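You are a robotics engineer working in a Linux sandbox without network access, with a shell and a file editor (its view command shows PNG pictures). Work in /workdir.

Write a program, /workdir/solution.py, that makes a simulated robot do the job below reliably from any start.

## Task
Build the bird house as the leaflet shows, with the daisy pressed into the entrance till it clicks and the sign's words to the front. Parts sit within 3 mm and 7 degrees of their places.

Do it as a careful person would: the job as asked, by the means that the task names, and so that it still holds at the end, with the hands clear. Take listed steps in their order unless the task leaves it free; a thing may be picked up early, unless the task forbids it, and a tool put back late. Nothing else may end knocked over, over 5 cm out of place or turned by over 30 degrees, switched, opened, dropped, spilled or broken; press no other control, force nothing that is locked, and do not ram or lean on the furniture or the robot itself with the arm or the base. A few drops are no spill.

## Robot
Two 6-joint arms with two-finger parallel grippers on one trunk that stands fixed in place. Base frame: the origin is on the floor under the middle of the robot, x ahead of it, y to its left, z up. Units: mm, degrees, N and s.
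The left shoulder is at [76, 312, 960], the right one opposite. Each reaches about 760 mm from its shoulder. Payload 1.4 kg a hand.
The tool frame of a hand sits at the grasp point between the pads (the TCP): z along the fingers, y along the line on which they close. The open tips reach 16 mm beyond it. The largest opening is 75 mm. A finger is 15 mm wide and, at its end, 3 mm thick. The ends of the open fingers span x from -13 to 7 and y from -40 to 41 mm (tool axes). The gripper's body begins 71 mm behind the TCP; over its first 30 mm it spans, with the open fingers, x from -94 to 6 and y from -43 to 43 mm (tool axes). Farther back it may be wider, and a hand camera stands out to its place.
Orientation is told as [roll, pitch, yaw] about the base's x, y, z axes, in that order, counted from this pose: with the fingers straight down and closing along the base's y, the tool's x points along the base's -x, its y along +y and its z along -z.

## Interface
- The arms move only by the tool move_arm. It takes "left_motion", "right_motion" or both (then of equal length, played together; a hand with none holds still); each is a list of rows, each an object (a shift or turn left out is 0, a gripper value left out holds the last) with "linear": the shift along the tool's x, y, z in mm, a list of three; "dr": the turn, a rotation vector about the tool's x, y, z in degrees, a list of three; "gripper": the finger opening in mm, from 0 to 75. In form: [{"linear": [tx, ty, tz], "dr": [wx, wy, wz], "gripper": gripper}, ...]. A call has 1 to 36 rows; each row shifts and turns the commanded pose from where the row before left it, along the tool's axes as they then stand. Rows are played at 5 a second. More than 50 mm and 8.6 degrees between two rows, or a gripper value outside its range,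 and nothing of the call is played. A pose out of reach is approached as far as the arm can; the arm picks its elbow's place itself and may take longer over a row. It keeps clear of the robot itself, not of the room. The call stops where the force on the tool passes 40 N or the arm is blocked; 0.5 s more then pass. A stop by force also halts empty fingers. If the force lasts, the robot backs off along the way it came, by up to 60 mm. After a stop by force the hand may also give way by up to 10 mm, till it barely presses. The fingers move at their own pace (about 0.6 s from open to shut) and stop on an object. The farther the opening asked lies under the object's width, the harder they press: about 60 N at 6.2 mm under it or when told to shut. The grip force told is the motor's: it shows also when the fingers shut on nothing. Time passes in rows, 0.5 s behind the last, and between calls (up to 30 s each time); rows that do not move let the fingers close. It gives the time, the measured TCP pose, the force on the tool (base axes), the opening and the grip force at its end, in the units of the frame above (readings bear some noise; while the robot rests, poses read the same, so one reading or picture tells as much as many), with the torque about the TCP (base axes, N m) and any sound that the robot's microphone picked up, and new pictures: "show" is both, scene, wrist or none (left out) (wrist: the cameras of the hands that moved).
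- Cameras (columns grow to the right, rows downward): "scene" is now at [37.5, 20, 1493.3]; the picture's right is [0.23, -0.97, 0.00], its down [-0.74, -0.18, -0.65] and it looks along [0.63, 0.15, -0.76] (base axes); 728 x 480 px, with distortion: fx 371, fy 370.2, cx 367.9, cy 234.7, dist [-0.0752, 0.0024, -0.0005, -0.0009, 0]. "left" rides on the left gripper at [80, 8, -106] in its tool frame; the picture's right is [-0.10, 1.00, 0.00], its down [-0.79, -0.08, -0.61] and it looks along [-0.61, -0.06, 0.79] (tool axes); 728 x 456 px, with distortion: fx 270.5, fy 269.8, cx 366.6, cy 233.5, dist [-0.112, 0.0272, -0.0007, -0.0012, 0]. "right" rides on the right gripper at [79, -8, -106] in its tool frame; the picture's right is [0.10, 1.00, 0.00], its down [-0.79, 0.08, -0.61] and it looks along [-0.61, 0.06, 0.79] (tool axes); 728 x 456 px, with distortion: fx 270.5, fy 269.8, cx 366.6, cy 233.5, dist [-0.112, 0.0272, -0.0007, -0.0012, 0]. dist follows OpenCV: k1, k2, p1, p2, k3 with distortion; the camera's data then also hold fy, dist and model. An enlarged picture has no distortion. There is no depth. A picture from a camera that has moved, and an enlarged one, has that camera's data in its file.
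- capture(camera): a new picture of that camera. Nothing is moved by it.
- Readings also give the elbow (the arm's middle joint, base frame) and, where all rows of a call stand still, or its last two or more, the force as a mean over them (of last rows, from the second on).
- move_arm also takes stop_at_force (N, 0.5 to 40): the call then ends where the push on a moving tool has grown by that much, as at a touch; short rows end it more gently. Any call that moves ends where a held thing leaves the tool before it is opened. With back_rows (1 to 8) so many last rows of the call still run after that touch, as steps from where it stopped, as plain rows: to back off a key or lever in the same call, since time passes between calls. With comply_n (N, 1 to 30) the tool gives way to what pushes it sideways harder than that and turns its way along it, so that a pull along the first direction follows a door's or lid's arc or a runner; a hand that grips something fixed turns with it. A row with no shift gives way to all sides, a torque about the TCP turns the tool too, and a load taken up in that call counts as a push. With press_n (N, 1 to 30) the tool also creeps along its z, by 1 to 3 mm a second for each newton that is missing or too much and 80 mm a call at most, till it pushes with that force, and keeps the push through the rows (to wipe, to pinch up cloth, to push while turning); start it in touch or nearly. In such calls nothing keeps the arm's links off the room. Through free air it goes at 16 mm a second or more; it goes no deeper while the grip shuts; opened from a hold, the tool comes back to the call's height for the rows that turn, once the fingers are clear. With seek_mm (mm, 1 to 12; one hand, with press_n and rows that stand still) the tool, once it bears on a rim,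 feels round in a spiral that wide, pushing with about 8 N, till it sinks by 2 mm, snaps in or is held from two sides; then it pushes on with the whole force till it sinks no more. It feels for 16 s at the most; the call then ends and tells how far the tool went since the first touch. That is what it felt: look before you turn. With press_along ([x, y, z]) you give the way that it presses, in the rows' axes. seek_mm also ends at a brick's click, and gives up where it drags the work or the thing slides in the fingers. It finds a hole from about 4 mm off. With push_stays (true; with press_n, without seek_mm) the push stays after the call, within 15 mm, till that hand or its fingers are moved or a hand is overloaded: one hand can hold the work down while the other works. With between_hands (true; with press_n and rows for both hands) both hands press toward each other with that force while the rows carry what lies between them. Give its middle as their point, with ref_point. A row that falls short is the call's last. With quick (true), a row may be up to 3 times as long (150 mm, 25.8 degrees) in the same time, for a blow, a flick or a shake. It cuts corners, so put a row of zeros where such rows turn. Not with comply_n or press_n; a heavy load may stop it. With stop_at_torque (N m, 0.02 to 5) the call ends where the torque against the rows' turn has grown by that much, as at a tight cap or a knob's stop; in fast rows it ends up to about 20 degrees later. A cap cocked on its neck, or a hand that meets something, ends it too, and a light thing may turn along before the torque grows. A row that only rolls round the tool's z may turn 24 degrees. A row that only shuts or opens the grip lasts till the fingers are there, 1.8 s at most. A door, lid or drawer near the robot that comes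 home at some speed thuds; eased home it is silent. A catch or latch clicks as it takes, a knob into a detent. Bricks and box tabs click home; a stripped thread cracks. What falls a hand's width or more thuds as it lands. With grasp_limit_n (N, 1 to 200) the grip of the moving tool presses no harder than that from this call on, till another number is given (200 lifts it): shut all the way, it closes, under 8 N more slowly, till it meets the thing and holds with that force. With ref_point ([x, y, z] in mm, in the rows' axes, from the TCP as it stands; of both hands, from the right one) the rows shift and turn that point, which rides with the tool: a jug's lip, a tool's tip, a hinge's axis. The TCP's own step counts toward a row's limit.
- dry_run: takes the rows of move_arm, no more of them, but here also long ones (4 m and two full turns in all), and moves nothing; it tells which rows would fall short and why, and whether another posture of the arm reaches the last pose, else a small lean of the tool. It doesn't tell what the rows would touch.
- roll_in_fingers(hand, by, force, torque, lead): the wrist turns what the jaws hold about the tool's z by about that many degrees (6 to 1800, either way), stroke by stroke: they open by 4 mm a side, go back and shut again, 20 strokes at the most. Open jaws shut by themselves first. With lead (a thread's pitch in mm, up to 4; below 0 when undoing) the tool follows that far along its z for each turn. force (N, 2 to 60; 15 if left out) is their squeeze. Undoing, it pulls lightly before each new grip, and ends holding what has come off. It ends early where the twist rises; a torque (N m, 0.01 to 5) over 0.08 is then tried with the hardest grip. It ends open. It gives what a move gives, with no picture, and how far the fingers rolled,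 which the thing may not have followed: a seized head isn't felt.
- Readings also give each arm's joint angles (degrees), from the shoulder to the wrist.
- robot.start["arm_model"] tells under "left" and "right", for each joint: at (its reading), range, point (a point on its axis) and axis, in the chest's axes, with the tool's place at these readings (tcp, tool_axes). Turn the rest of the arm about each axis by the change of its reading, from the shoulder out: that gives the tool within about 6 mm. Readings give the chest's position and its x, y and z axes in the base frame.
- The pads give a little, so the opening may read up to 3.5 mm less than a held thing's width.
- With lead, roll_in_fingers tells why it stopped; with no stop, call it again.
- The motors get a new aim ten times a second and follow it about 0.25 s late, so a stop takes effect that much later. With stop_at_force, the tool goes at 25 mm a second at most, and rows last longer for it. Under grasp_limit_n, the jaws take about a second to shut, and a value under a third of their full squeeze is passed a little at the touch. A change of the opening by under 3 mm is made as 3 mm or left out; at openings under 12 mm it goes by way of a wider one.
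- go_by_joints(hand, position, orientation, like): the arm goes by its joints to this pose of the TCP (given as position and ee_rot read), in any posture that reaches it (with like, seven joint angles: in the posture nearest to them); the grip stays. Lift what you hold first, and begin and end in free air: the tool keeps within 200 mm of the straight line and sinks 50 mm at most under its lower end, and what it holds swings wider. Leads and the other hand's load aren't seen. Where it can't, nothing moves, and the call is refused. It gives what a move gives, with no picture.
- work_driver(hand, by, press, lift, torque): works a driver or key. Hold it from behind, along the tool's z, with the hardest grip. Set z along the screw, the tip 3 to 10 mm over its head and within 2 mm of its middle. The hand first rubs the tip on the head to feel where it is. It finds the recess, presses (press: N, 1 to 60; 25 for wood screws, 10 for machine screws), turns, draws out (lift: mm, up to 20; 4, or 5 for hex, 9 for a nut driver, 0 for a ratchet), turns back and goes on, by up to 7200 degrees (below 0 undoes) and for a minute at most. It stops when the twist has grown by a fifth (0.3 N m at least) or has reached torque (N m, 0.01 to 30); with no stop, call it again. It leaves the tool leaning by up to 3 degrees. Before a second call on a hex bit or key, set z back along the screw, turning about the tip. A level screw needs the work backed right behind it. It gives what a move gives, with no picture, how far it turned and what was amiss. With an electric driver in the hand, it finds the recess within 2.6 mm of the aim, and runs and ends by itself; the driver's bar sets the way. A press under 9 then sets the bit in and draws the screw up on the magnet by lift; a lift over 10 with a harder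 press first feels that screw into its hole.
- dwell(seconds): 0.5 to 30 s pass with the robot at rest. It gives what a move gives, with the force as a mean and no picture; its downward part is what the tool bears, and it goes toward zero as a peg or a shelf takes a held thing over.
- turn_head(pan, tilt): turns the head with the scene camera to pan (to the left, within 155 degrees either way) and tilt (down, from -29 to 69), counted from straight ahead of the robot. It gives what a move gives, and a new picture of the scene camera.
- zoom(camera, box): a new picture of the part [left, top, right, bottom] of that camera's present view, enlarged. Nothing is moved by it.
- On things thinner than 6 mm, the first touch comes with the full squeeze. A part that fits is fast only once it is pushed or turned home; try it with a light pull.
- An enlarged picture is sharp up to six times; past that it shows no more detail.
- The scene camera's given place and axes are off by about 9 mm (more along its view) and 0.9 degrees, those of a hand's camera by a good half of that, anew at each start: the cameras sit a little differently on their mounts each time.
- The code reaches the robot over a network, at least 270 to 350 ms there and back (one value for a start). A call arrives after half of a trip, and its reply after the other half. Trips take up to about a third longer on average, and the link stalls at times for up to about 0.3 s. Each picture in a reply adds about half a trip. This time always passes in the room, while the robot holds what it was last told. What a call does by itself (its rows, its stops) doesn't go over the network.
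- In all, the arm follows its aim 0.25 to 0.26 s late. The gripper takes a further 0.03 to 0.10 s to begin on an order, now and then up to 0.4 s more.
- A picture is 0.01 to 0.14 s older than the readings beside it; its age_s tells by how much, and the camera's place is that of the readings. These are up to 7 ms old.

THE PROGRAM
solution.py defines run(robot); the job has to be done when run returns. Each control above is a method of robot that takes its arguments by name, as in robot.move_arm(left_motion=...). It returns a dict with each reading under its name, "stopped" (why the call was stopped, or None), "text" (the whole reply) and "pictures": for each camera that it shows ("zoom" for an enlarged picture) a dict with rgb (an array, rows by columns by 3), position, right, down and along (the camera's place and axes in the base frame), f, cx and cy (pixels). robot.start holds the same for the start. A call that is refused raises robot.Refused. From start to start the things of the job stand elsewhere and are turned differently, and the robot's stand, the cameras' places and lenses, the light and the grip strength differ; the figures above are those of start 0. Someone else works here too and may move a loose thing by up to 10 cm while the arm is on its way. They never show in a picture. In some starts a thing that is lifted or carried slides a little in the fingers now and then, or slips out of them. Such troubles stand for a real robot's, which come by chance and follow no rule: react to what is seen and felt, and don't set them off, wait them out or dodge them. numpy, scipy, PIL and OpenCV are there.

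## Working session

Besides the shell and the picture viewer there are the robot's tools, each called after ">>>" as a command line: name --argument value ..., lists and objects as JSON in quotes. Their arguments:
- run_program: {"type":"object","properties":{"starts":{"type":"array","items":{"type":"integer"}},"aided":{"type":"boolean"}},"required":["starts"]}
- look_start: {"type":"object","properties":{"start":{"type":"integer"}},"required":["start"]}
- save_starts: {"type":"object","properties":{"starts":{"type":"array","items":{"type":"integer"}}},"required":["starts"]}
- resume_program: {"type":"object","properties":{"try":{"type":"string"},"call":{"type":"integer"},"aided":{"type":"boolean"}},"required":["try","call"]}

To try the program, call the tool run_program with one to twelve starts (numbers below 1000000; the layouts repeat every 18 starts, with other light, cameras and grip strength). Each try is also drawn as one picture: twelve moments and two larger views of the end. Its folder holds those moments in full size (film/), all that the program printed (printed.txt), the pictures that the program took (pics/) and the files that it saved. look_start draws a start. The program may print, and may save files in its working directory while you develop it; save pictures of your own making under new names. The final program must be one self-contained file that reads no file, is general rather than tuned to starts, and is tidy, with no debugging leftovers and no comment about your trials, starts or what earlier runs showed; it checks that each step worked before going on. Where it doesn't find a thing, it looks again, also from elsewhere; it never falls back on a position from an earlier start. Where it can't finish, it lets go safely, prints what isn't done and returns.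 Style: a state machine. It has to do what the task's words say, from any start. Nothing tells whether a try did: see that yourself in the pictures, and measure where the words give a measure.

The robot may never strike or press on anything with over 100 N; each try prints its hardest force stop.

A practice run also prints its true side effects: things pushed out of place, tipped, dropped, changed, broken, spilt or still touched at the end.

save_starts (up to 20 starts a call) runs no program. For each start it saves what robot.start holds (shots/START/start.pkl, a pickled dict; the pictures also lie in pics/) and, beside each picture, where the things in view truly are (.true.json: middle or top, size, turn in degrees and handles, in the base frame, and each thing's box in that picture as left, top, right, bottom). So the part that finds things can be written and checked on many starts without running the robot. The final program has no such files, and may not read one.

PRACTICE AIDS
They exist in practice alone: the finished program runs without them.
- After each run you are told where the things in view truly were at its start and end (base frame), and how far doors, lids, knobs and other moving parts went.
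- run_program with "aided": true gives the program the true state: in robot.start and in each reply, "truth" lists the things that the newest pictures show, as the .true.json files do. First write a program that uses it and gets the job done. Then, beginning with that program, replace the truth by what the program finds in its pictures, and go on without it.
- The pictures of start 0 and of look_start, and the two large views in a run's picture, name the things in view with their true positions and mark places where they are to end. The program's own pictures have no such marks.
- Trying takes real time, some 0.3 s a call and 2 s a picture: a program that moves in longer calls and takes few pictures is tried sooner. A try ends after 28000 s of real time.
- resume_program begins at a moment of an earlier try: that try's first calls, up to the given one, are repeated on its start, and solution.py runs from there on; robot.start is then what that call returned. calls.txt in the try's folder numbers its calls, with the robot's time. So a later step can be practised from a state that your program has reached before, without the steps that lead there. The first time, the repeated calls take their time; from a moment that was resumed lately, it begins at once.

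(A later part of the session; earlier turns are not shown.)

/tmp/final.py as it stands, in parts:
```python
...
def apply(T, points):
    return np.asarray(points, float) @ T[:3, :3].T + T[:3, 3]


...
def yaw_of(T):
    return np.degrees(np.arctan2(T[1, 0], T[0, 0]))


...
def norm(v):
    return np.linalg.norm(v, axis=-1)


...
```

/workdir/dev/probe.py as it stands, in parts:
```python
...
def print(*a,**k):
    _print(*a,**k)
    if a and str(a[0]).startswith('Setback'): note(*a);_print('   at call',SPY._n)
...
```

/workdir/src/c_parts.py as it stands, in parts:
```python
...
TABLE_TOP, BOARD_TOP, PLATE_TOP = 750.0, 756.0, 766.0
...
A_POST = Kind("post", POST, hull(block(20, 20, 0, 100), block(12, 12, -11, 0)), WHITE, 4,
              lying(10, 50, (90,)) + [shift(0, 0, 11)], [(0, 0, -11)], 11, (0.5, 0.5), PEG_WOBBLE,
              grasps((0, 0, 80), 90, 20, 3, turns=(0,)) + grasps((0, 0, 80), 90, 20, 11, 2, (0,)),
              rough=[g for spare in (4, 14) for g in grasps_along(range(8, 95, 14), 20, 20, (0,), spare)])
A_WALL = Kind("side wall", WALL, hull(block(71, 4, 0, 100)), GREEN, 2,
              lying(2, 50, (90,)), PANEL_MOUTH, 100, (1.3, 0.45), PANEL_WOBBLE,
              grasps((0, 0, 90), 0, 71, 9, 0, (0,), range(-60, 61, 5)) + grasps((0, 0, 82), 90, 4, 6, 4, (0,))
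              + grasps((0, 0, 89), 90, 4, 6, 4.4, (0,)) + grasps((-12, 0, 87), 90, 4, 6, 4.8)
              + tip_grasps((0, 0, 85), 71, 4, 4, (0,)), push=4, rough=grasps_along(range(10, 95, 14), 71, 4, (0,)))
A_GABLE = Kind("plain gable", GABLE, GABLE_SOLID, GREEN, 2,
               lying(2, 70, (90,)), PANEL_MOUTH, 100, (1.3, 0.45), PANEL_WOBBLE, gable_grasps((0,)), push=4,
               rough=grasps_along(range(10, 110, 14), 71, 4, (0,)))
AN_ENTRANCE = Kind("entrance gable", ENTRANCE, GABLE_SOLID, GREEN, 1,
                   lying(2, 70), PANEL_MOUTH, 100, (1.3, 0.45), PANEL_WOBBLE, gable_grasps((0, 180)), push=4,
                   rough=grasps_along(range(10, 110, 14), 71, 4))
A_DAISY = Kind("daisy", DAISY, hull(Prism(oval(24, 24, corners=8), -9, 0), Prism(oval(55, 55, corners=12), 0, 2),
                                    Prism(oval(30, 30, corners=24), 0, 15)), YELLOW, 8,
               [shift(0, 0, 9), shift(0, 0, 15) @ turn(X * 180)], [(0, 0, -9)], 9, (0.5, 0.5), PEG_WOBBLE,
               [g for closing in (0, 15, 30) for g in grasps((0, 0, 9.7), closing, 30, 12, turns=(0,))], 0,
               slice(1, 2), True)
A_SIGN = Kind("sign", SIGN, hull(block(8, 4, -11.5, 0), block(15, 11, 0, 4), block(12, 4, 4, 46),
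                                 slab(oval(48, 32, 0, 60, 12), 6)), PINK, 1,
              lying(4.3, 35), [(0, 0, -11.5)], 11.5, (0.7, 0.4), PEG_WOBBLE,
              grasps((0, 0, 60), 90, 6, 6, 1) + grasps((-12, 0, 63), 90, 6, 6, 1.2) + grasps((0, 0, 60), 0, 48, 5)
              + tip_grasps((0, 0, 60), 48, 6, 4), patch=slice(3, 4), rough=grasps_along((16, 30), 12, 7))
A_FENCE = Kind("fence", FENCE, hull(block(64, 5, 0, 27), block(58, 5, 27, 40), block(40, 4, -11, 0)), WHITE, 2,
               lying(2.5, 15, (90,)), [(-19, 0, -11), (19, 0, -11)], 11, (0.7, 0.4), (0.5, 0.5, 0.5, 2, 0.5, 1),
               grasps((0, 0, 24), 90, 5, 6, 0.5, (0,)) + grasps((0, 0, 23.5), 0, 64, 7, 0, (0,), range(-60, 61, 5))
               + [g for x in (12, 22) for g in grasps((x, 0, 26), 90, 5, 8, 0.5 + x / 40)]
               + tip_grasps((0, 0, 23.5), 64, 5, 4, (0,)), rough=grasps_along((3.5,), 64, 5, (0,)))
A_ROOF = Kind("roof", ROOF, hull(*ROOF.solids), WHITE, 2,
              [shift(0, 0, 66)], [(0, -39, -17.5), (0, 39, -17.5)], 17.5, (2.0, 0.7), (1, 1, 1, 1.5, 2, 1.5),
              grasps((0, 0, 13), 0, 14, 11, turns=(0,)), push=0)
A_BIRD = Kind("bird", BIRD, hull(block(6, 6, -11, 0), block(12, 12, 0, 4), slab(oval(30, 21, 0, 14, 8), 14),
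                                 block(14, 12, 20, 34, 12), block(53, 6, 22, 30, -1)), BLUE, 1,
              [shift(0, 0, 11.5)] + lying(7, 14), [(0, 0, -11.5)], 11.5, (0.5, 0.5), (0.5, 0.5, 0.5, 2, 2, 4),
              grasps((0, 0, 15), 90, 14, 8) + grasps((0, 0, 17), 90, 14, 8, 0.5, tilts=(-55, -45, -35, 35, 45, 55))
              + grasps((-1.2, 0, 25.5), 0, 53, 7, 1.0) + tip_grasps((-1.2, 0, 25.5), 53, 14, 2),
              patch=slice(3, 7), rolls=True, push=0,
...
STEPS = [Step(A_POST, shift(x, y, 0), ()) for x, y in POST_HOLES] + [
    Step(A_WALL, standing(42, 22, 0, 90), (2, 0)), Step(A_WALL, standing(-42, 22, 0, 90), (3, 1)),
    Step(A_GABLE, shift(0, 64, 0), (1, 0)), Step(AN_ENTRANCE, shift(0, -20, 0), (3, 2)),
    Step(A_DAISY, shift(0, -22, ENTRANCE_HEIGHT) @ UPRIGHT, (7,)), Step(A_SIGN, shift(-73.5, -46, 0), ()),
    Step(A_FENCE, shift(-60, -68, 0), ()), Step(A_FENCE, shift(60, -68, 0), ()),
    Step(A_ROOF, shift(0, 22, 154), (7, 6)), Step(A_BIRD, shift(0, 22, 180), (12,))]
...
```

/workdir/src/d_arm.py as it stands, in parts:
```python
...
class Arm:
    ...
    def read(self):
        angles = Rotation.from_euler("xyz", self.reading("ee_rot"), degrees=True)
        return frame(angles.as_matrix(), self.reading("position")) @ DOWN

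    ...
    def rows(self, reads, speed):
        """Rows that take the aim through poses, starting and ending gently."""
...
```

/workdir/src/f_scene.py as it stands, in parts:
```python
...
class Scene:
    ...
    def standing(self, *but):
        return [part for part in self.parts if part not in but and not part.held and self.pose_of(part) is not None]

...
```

View /tmp/ends.png

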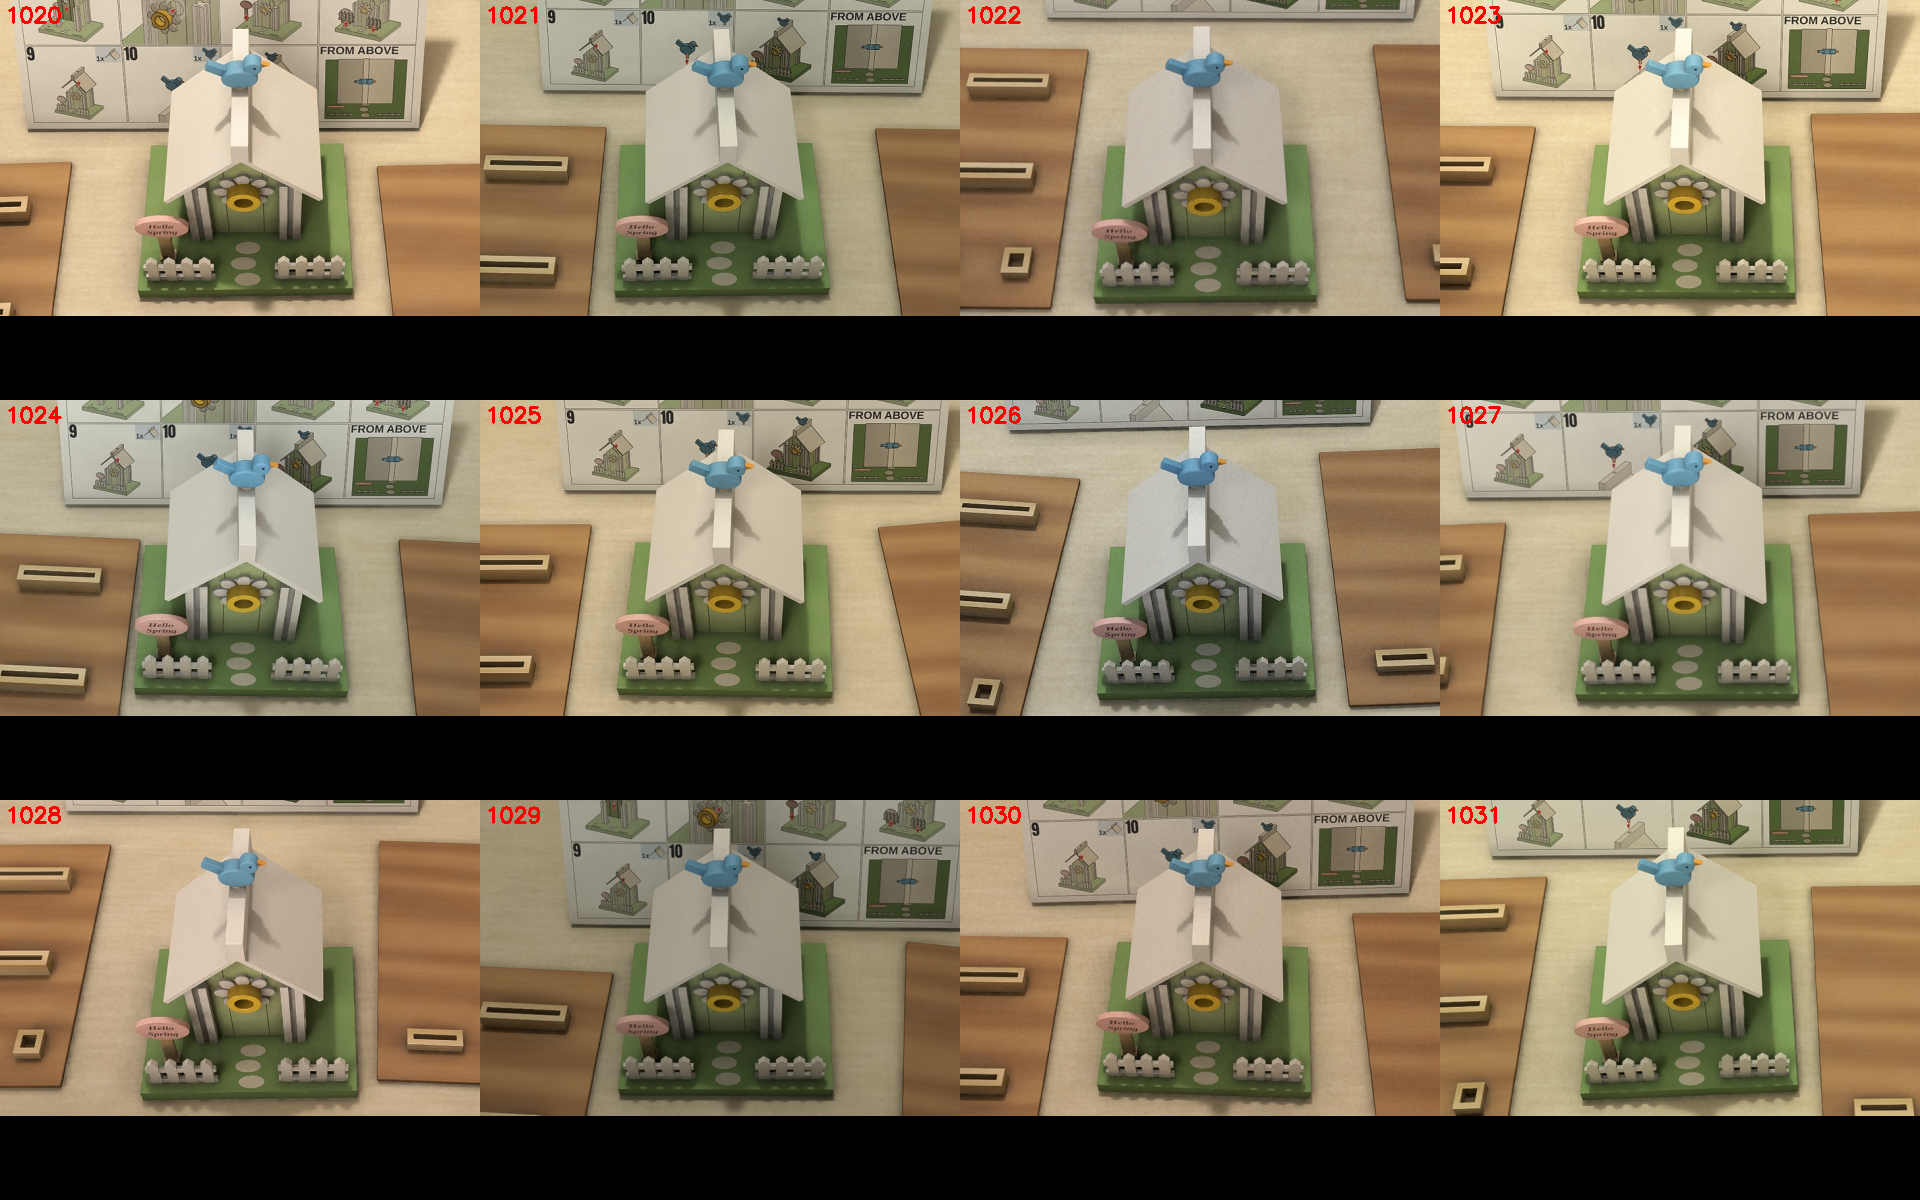

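View /workdir/runs/054_start1028/film.png

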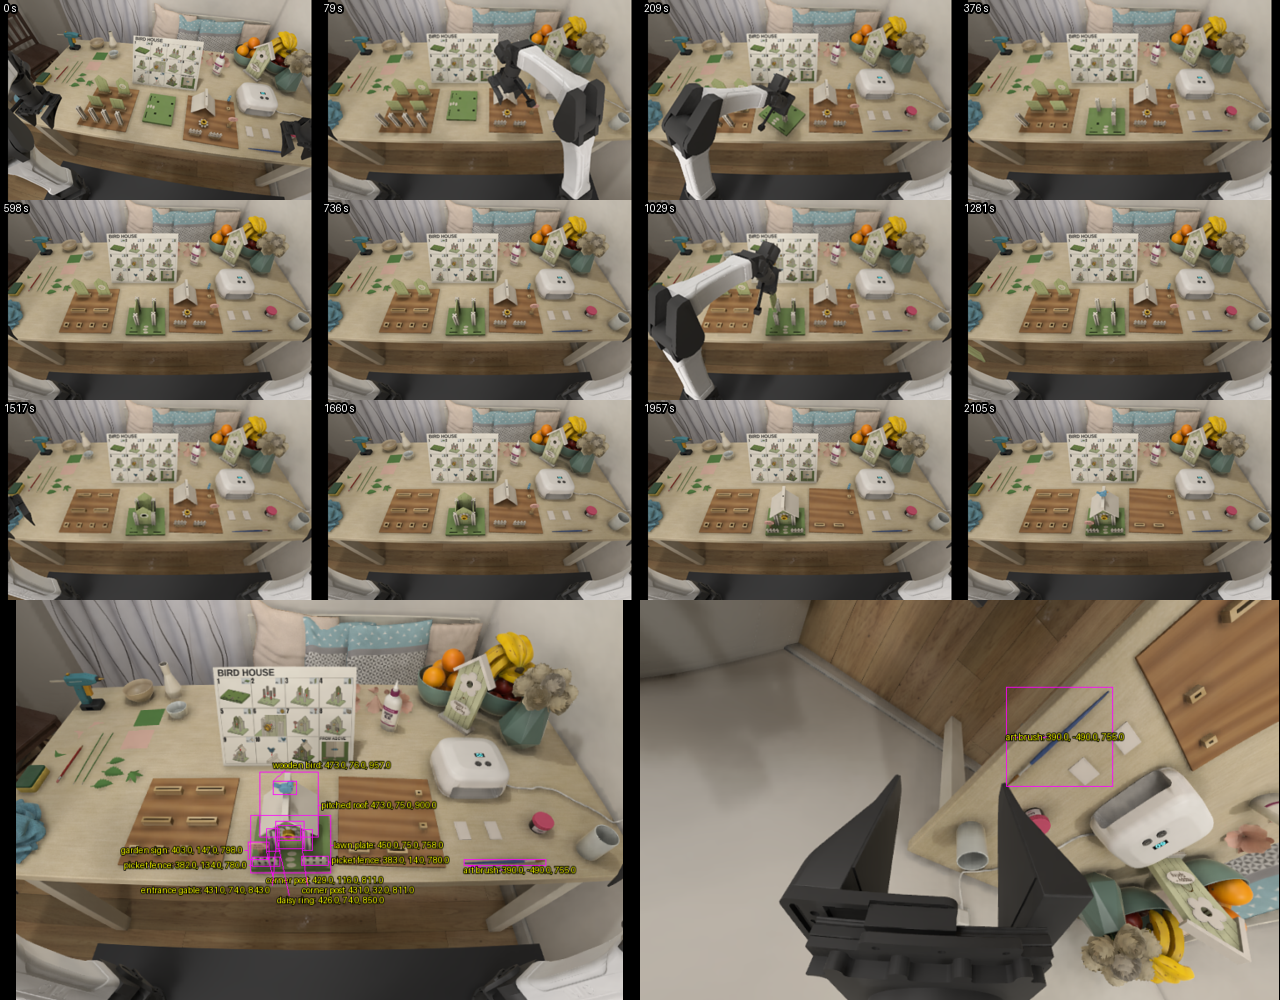

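```bash
cd /workdir && cat > dev/t107.py <<'E'
exec(open('/workdir/dev/dv.py').read())
# end truth as told by the tool (x, y, z, yaw), copied from the reply
T={
1020:dict(plate=(426,27,758,-89),post=[(407,-16,811,-180),(405,68,811,-87)],ent=[(407,26,843,-89)],roof=[(448,26,900,-89)],fence=[(357,86,780,-90),(359,-34,780,-89)],sign=[(379,99,798,-89)],bird=[(448,28,957,-88)],daisy=[(401,26,850,91)]),
1021:dict(plate=(428,-28,758,-89),post=[(407,14,811,-176),(490,16,811,1),(409,-70,811,-1)],gable=[(491,-26,843,-88)],ent=[(408,-28,843,-88)],roof=[(449,-27,900,-88)],fence=[(358,31,780,-88),(361,-90,780,91)],sign=[(380,44,798,-89)],bird=[(449,-25,957,-88)],daisy=[(403,-29,850,-88)]),
1022:dict(plate=(424,27,758,-90),post=[(403,69,811,-87),(404,-16,811,-90)],ent=[(404,26,843,-90)],roof=[(445,27,900,-89)],fence=[(356,86,780,-89),(357,-34,780,-90)],sign=[(377,99,798,-91)],bird=[(445,29,957,-88)],daisy=[(398,26,850,90)]),
1023:dict(plate=(434,47,758,-90),post=[(414,89,811,-178),(415,5,811,180)],ent=[(415,46,843,-90)],roof=[(455,47,900,-89)],fence=[(366,107,780,-90),(366,-12,780,-90)],sign=[(389,121,798,-90)],bird=[(455,48,957,-89)],daisy=[(409,46,850,90)]),
1024:dict(plate=(441,-27,758,-91),post=[(420,-69,811,178),(505,14,811,-1),(421,16,811,-180)],gable=[(504,-27,843,-90)],ent=[(421,-26,843,-90)],roof=[(463,-27,900,-91)],fence=[(374,34,780,-91),(372,-86,780,88)],sign=[(396,47,798,-91)],bird=[(463,-25,957,-91)],daisy=[(415,-26,850,-90)]),
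1025:dict(plate=(427,29,758,-91),post=[(406,-13,811,179),(407,71,811,1)],ent=[(407,29,843,-91)],roof=[(449,28,900,-91)],fence=[(360,90,780,90),(358,-30,780,89)],sign=[(382,103,798,-91)],bird=[(448,30,957,-91)],daisy=[(402,29,850,90)]),
1026:dict(plate=(432,31,758,-90),post=[(412,-11,811,-91),(412,73,811,-88)],ent=[(412,30,843,-90)],roof=[(454,31,900,-89)],fence=[(364,91,780,-90),(364,-29,780,-90)],sign=[(386,104,798,-90)],bird=[(454,32,957,-90)],daisy=[(407,30,850,90)]),
1027:dict(plate=(434,25,758,-91),post=[(414,-17,811,177),(415,67,811,-178)],ent=[(414,25,843,-91)],roof=[(455,25,900,-90)],fence=[(367,85,780,-90),(366,-35,780,-91)],sign=[(389,98,798,-91)],bird=[(455,26,957,-88)],daisy=[(409,25,850,-90)]),
1028:dict(plate=(450,75,758,-89),post=[(429,116,811,-86),(514,117,811,-89),(515,34,811,179),(431,32,811,0)],wall=[(472,117,816,-179),(473,33,816,-179)],gable=[(515,75,843,-89)],ent=[(431,74,843,-89)],roof=[(473,75,900,-89)],fence=[(382,134,780,-89),(383,14,780,-90)],sign=[(403,147,798,-90)],bird=[(473,76,957,-90)],daisy=[(426,74,850,91)]),
1029:dict(plate=(425,39,758,-89),post=[(405,-3,811,180),(404,81,811,-87)],ent=[(405,38,843,-89)],roof=[(447,39,900,-89)],fence=[(356,98,780,-89),(358,-22,780,-89)],sign=[(378,111,798,-89)],bird=[(447,41,957,-89)],daisy=[(399,38,850,-89)]),
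1030:dict(plate=(436,19,758,-94),post=[(413,-22,811,176),(418,63,811,-1)],ent=[(416,20,843,-94)],roof=[(458,18,900,-93)],fence=[(371,83,780,87),(364,-36,780,-94)],sign=[(394,95,798,-94)],bird=[(458,19,957,-92)],daisy=[(410,20,850,86)]),
1031:dict(plate=(427,75,758,-88),post=[(408,32,811,-88),(405,117,811,-86)],ent=[(407,74,843,-89)],roof=[(448,76,900,-88)],fence=[(357,134,780,-88),(360,13,780,-89)],sign=[(378,147,798,-88)],bird=[(448,78,957,-88)],daisy=[(402,74,850,92)])}
K=dict(post=A_POST,wall=A_WALL,gable=A_GABLE,ent=AN_ENTRANCE,roof=A_ROOF,fence=A_FENCE,sign=A_SIGN,bird=A_BIRD,daisy=A_DAISY)
for s,t in T.items():
    P=standing(*t['plate'][:2],PLATE_TOP,t['plate'][3]);rows=[]
    for k,kind in K.items():
        for x,y,z,a in t.get(k,[]):
            pts=kind.shape.points;mid=(pts.min(0)+pts.max(0))/2
            best=min(((norm(apply(P@st.slot,mid)[:2]-(x,y)),apply(P@st.slot,mid)[2]-z,st) for st in STEPS if st.kind is kind),key=lambda r:r[0])
            per=360/len(kind.twins);d=(a-yaw_of(P@best[2].slot)+per/2)%per-per/2
            rows.append((k,best[0],best[1],0 if k=='daisy' else abs(d)))
    w=max(rows,key=lambda r:r[1]);v=max(rows,key=lambda r:r[3])
    print(s,len(rows),f'worst xy {w[0]} {w[1]:.1f} mm; worst turn {v[0]} {v[3]:.0f} deg; dz',{r[0]:round(float(r[2]),1) for r in rows if abs(r[2])>1})
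E
python dev/t107.py; awk '$NF=="turn_head"{printf "%s@%s ",$1,$2}' runs/054_start1028/calls.txt; echo; cat /tmp/v.py | head -20
```

```text
1020 9 worst xy roof 1.4 mm; worst turn post 2 deg; dz {}
1021 11 worst xy bird 1.6 mm; worst turn post 3 deg; dz {}
1022 9 worst xy sign 1.8 mm; worst turn post 3 deg; dz {}
1023 9 worst xy ent 1.4 mm; worst turn post 2 deg; dz {}
1024 11 worst xy gable 1.5 mm; worst turn post 1 deg; dz {}
1025 9 worst xy bird 1.0 mm; worst turn post 2 deg; dz {}
1026 9 worst xy ent 1.0 mm; worst turn post 2 deg; dz {}
1027 9 worst xy fence 1.6 mm; worst turn post 3 deg; dz {}
1028 14 worst xy gable 1.5 mm; worst turn post 3 deg; dz {}
1029 9 worst xy daisy 1.2 mm; worst turn post 2 deg; dz {}
1030 9 worst xy fence 1.5 mm; worst turn post 3 deg; dz {}
1031 9 worst xy fence 1.4 mm; worst turn post 2 deg; dz {}
3@7.3 55@113.3 91@180.9 116@240.9 149@300.0 195@378.6 232@442.2 273@513.1 330@598.4 353@643.0 379@692.3 401@735.9 425@786.4 439@824.0 450@858.7 461@891.8 473@927.3 560@1091.5 685@1280.7 724@1347.8 775@1436.1 825@1521.0 875@1660.2 913@1739.3 947@1814.2 981@1883.5 1015@1957.4 1050@2030.8 1089@2103.1 
import sys,glob
from PIL import Image,ImageDraw
run=sys.argv[1];want=list(map(int,sys.argv[2:]))
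fs=sorted(glob.glob(f'/workdir/runs/{run}/pics/*.png'),key=lambda p:int(p.split('/')[-1].split('_')[0]));fs=[f for f in fs if '/000_' not in f]
ns=[int(l.split()[0]) for l in open(f'/workdir/runs/{run}/calls.txt') if l.split()[-1] in('capture','zoom','turn_head')]
F=dict(zip(ns,fs[len(fs)-len(ns):]))
c=3;W,H=520,326;o=Image.new('RGB',(W*c,H*((len(want)+c-1)//c)))
for i,n in enumerate(want):
    m=Image.open(F[n]).convert('RGB').resize((W,H));ImageDraw.Draw(m).text((4,4),str(n),fill='red');o.paste(m,(i%c*W,i//c*H))
o.save('/tmp/m.png')
```

```bash
cd /workdir && python /tmp/v.py 054_start1028 274 331 354 380 402 426 451 474 561 686 726 776 && sed -n 300,345p runs/054_start1028/calls.txt | awk '{print $1,$2,$NF}' | tr '\n' ';'
```

```text
300 550.5 zoom;301 553.0 move_arm;302 554.9 move_arm;303 556.6 move_arm;304 557.9 move_arm;305 558.3 capture;306 559.0 zoom;307 561.6 move_arm;308 563.3 move_arm;309 563.6 capture;310 564.2 zoom;311 566.5 move_arm;312 567.8 move_arm;313 569.1 move_arm;314 570.8 move_arm;315 572.5 move_arm;316 574.2 move_arm;317 575.9 move_arm;318 577.6 move_arm;319 579.1 move_arm;320 580.4 move_arm;321 581.5 move_arm;322 582.8 move_arm;323 585.3 move_arm;324 585.8 capture;325 586.4 zoom;326 588.3 move_arm;327 588.7 capture;328 589.3 zoom;329 596.9 move_arm;330 598.4 turn_head;331 599.0 zoom;332 599.8 zoom;333 600.5 zoom;334 601.1 zoom;335 602.1 zoom;336 611.5 move_arm;337 613.1 move_arm;338 613.6 capture;339 614.6 zoom;340 616.5 move_arm;341 618.5 move_arm;342 619.8 move_arm;343 622.5 move_arm;344 623.6 move_arm;345 624.8 move_arm;
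```

View /tmp/m.png

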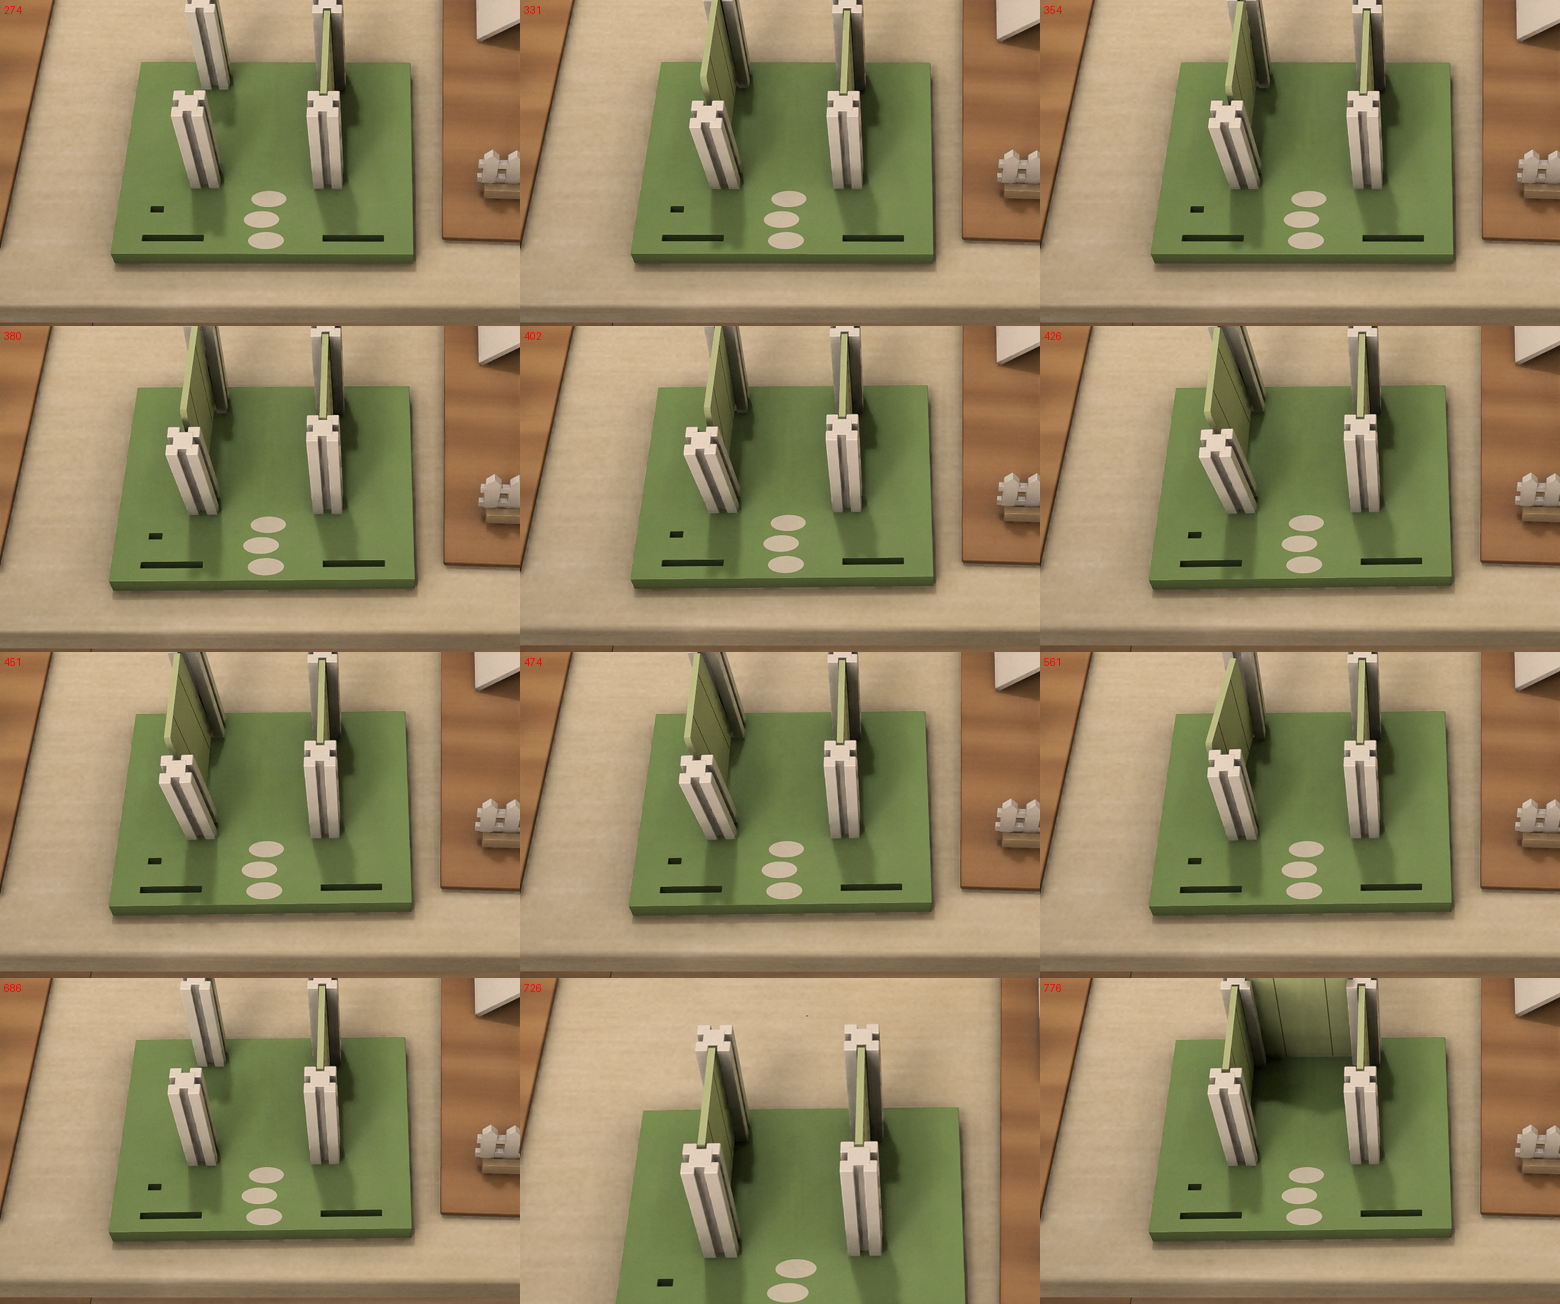

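```bash
cd /workdir && sed -n 336,362p runs/052_start1013/calls.txt | awk '{print $1,$2,$NF}' | tr '\n' ';'; echo; sed -n 1,60p src/c_parts.py | grep -n "class Grasp" ; grep -n "class Grasp" -A32 src/c_parts.py; grep -n "def opening_for" -A6 src/*.py; grep -n "PLAY =" src/*.py; grep -n "def backs" -A8 src/*.py; grep -n "def ways" -A36 src/e_plan.py; python /tmp/v.py 054_start1028 305 309 310 324 325 328
```

```text
336 616.2 move_arm;337 618.1 move_arm;338 619.4 turn_head;339 620.0 zoom;340 621.2 zoom;341 622.0 zoom;342 631.7 move_arm;343 634.7 move_arm;344 635.1 capture;345 635.8 zoom;346 637.7 move_arm;347 639.8 move_arm;348 640.8 move_arm;349 641.9 move_arm;350 643.0 move_arm;351 644.0 move_arm;352 645.1 move_arm;353 646.3 move_arm;354 648.8 move_arm;355 649.9 move_arm;356 650.9 move_arm;357 652.1 move_arm;358 653.2 move_arm;359 654.3 move_arm;360 655.5 move_arm;361 658.0 move_arm;362 666.2 move_arm;
60:class Grasp:
60:class Grasp:
61-    """The hand's pose in a part's frame, and the part's width between the fingers; low ones touch the table."""
62-    hand: np.ndarray
63-    width: float
64-    tilt: float = 0.0
65-    cost: float = 0.0
66-    low: bool = False
67-
68-    def shortfall(self, sink):
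69-        """How far short of home the part has to be let go, because the fingers would meet its guides."""
70-        tips = apply(self.hand, [(-6, 0, 16), (6, 0, 16)])[:, 2].min()
71-        return max(0.0, sink + 3 - tips) if self.width > 66 else 0.0
72-
73-
74-def grasps(point, closing, width, depth=6.0, cost=0.0, turns=(0, 180), tilts=range(-120, 121, 10)):
75-    """Ways for the hand to hold a point of a part, at many tilts; closing is the heading of the closing line."""
76-    return [Grasp(tool_pose(point, closing - 90 + flip, tilt) @ shift(0, 0, -depth), width, tilt, cost)
77-            for flip in turns for tilt in tilts]
78-
79-
80-def tip_grasps(point, width, thick, cost, turns=(0, 180), spare=1.7):
81-    """Ways to hold a lying part across its width with the fingers' corners, which stay so far above its lower face."""
82-    found = []
83-    for flip, side, slant in itertools.product(turns, (-1, 1), range(-50, 51, 10)):
84-        tilt, down = side * (90 - slant), apply(turn(Z * (flip - 90)), side * X)
85-        hand = tool_pose(point, flip - 90, tilt) @ shift(side * 3.5 * np.sign(slant), 0, -13.5)
86-        lowest = ((apply(hand, [(-6, 0, 16), (6, 0, 16)]) - point) @ down).max()
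87-        found.append(Grasp(shift(down * (thick / 2 - spare - lowest)) @ hand, width, tilt, cost, spare < 2))
88-    return found
89-
90-
91-def grasps_along(heights, width, thick, turns=(0, 180), spare=1.7):
92-    return [grasp for z in heights for grasp in tip_grasps((0, 0, z), width, thick, 5 + spare / 7, turns, spare)]
src/e_plan.py:102:def opening_for(grasp, play):
src/e_plan.py-103-    return min(75, grasp.width + play)
src/e_plan.py-104-
src/e_plan.py-105-
src/e_plan.py-106-def backs(hand, length=45.0):
src/e_plan.py-107-    """The shifts by which an open hand may leave a part: along its fingers, more upward, or straight up."""
src/e_plan.py-108-    return [unit(up * Z - hand[:3, 2]) * length for up in (0, 1.5, 50)]
src/e_plan.py:106:def backs(hand, length=45.0):
src/e_plan.py-107-    """The shifts by which an open hand may leave a part: along its fingers, more upward, or straight up."""
src/e_plan.py-108-    return [unit(up * Z - hand[:3, 2]) * length for up in (0, 1.5, 50)]
src/e_plan.py-109-
src/e_plan.py-110-
src/e_plan.py-111-def shows_mouth(arm, kind, grasp):
src/e_plan.py-112-    """Whether the hand's camera sees the mouth of a part that is held so, and what is beyond it."""
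src/e_plan.py-113-    return arm.sees(grasp.hand, kind.mouth).all() and arm.sees(grasp.hand, kind.mouth - 20 * Z).any()
src/e_plan.py-114-
131:def ways(arm, kind, chosen, pose, out, room, play, twins=None, sink=0):
132-    """For each chosen grasp that works with the part at this pose, its best Way.
133-
134-    The shift out frees the part. With sink, the part is to be put in that deep there.
135-    """
136-    options = [(grasp, pose @ twin) for grasp in chosen for twin in twins or kind.twins
137-               if (pose @ twin @ grasp.hand)[2, 2] < 0.4]
138-    if not options:
139-        return {}
140-    hands = np.array([shift(0, 0, 2 * grasp.low) @ part @ shift(0, 0, grasp.shortfall(sink)) @ grasp.hand
141-                      for grasp, part in options])
142-    joints, slack = arm.solve(hands)
143-    clear = (slack > 3) & (room.gap(arm_balls(arm, joints, BODY_BALLS)) > 0.5)
144-    options, hands = list(itertools.compress(options, clear)), hands[clear]
145-    if not options:
146-        return {}
147-    stations = np.array([[hand] + [shift(out * share) @ part @ grasp.hand for share in (0.5, 1)]
148-                         + [shift(back * share) @ hand for back in backs(hand) for share in (0.3, 0.6, 1)]
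149-                         for (grasp, part), hand in zip(options, hands)])
150-    joints, slack = arm.solve(stations.reshape(-1, 4, 4))
151-    found = {}
152-    for (grasp, part), hand, joints, slack in zip(options, hands, joints.reshape(-1, 12, 6), slack.reshape(-1, 12)):
153-        if slack[:3].min() < 3:
154-            continue
155-        balls = arm_balls(arm, joints, hand_balls(opening_for(grasp, play)))
156-        gap = room.gap(balls)
157-        gap[3:][Room([(kind.solid, part)]).gap(balls[3:]) <= 0] = 0
158-        blind = 3 if sink and screened(arm, kind, grasp, part @ shift(0, 0, sink + 4), room) else 0
159-        stretched = max(0, 45 - joints[:3, 2].min()) / 15 if sink else 0
160-        for n, back in enumerate(backs(hand)):
161-            used = [0, 1, 2, 3 + 3 * n, 4 + 3 * n, 5 + 3 * n]
162-            if slack[used].min() > 3 and gap[used].min() > 0.5:
163-                cost = 8 / slack[used].min() + 4 / (1 + gap[used].min()) + 0.3 * abs(n - (grasp.width > 66))
164-                cost += blind + stretched
165-                if grasp not in found or cost < found[grasp].cost:
166-                    found[grasp] = Way(cost, part, back)
167-    return found
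```

View /tmp/m.png

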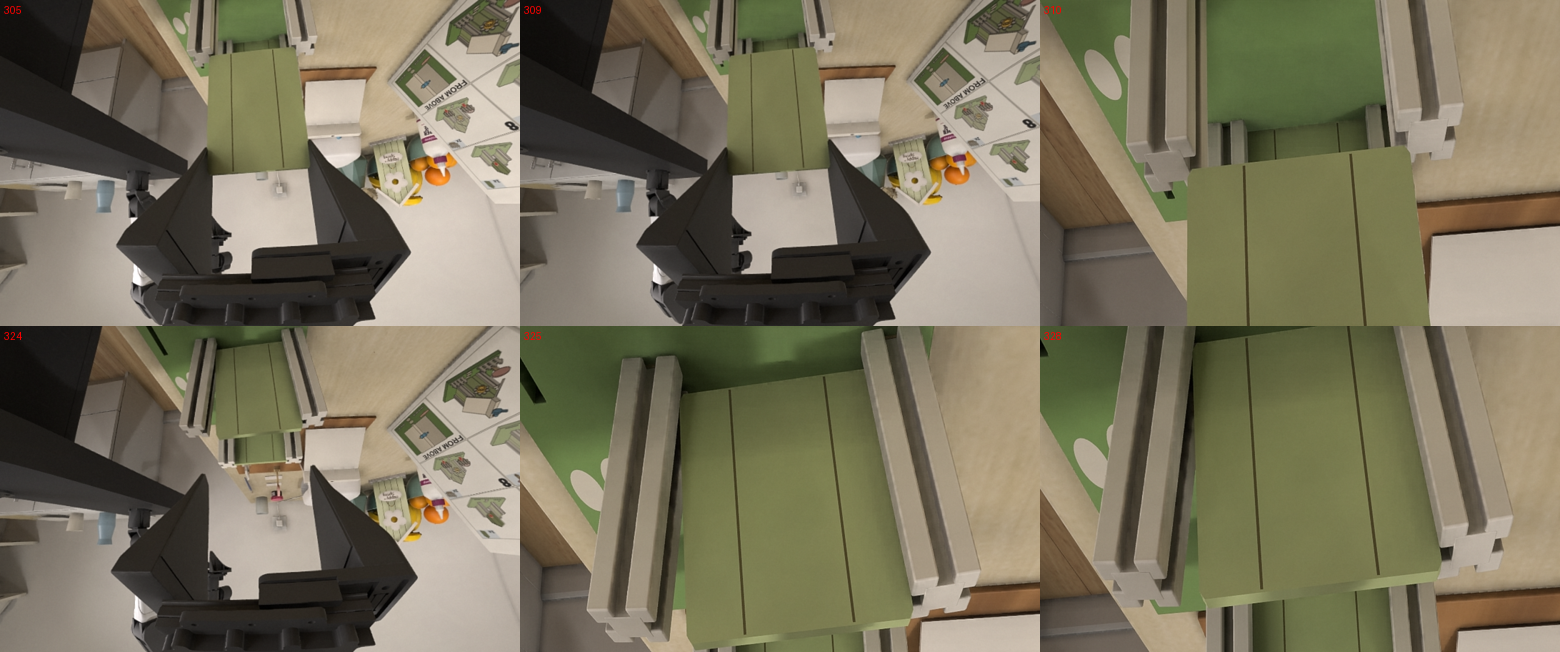

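```bash
cd /workdir && cmp solution.py runs/054_start1031/solution.py && echo "solution.py is the file that ran"; grep -nE "open\(|pickle|imread|imwrite|truth|\.json" solution.py; grep -n "^import\|^from\|print(" solution.py; python - <<'E'
import glob,cv2,numpy as np
ims=[]
for s in range(1020,1032):
    run=f'/workdir/runs/054_start{s}'
    fs=sorted(glob.glob(run+'/pics/*.png'),key=lambda p:int(p.split('/')[-1].split('_')[0]));fs=[f for f in fs if '/000_' not in f]
    L=[(int(l.split()[0]),l.split()[-1]) for l in open(run+'/calls.txt') if l.split()[-1] in('capture','zoom','turn_head')]
    F=dict(zip([n for n,_ in L],fs[len(fs)-len(L):]))
    heads=[n for n,k in L if k=='turn_head'];n=heads[-5]
    while n+1 in F: n+=1
    im=cv2.resize(cv2.imread(F[n]),(480,316),interpolation=cv2.INTER_AREA)
    cv2.putText(im,f'{s}/{n}',(5,22),0,0.7,(0,0,255),2);ims.append(im)
cv2.imwrite('/tmp/preroof.png',np.vstack([np.hstack(ims[i:i+4]) for i in (0,4,8)]))
E
```

```text
solution.py is the file that ran
12:import collections
13:import dataclasses
14:import functools
15:import itertools
16:import re
18:import cv2
19:import numpy as np
20:from scipy.spatial.transform import Rotation
2288:                print(f"Setback: {trouble}.")
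2502:        print(f"Not done: {', '.join(undone)}." if undone else "The bird house is built.")
2510:                    print(f"While letting go: {trouble}.")
```

View /tmp/preroof.png

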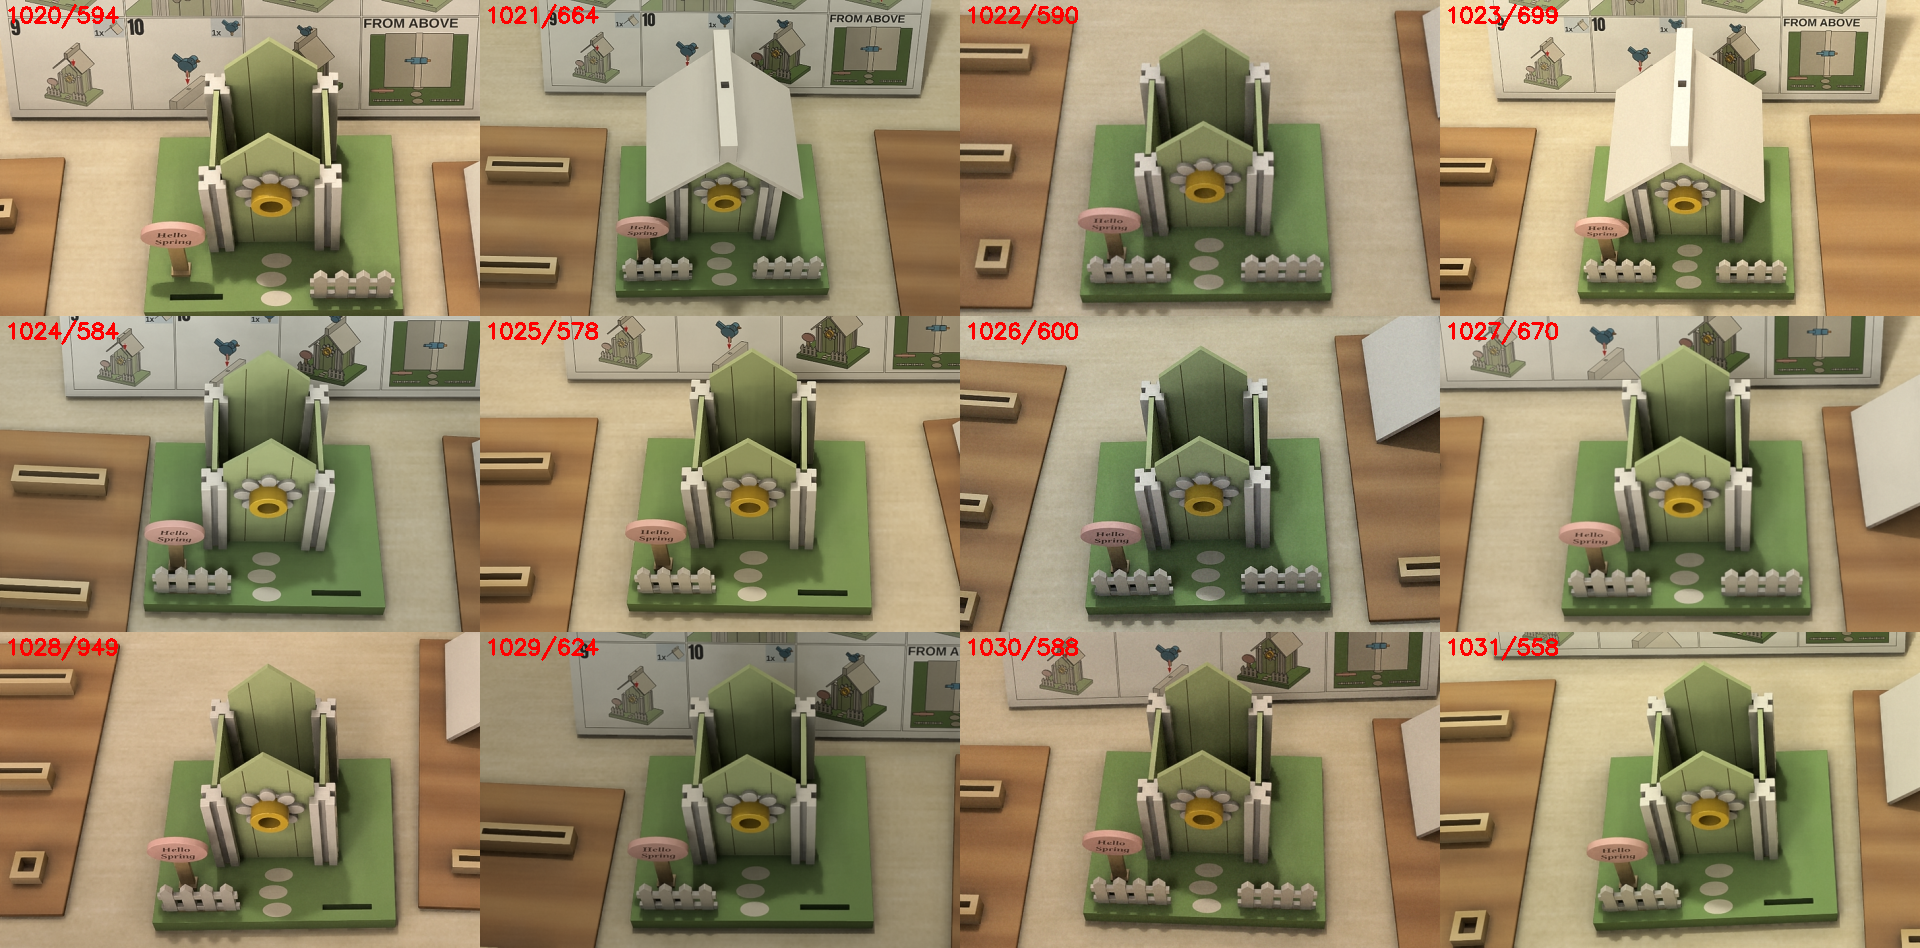

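```bash
cd /workdir && python - <<'E'
import glob,cv2,numpy as np
rows=[]
for s in (1021,1023):
    run=f'/workdir/runs/054_start{s}';ims=[]
    fs=sorted(glob.glob(run+'/pics/*.png'),key=lambda p:int(p.split('/')[-1].split('_')[0]));fs=[f for f in fs if '/000_' not in f]
    L=[(int(l.split()[0]),l.split()[-1]) for l in open(run+'/calls.txt') if l.split()[-1] in('capture','zoom','turn_head')]
    F=dict(zip([n for n,_ in L],fs[len(fs)-len(L):]))
    for n in [n for n,k in L if k=='turn_head'][-8:-5]:
        while n+1 in F: n+=1
        im=cv2.resize(cv2.imread(F[n]),(480,316),interpolation=cv2.INTER_AREA)
        cv2.putText(im,f'{s}/{n}',(5,22),0,0.7,(0,0,255),2);ims.append(im)
    rows.append(np.hstack(ims))
cv2.imwrite('/tmp/preroof2.png',np.vstack(rows))
E
```

```text
(no output)
```

View /tmp/preroof2.png

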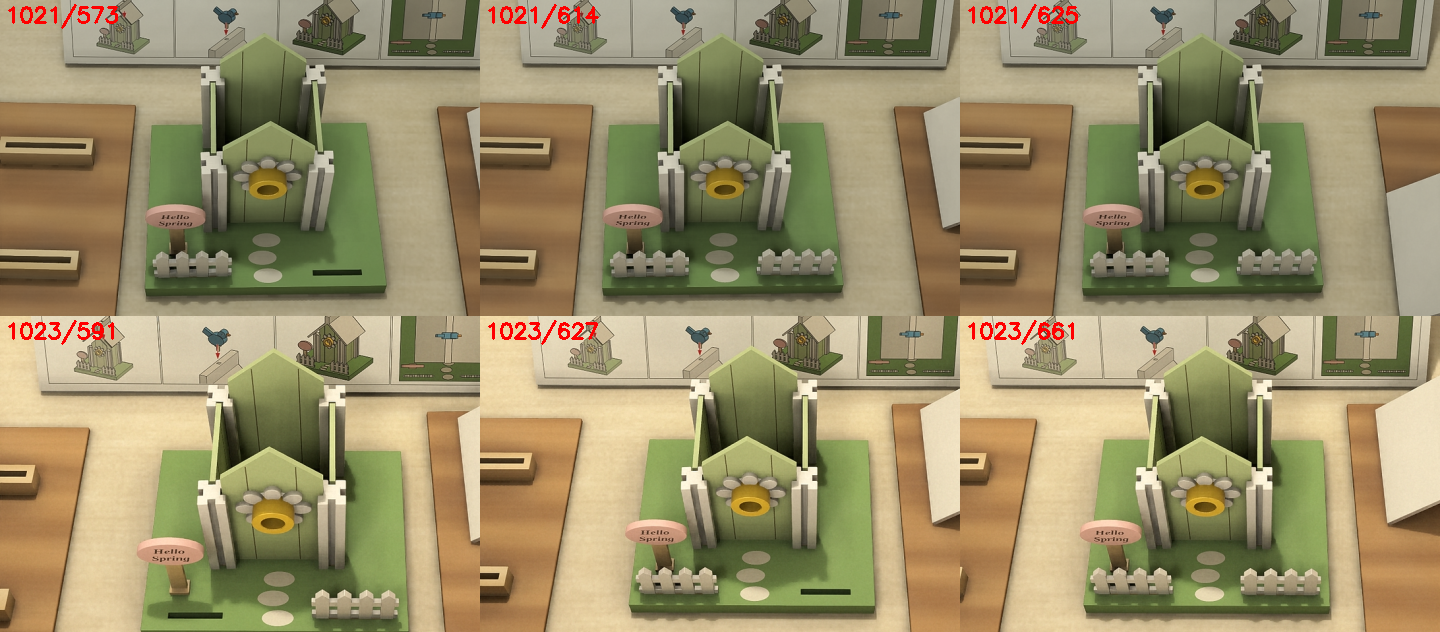

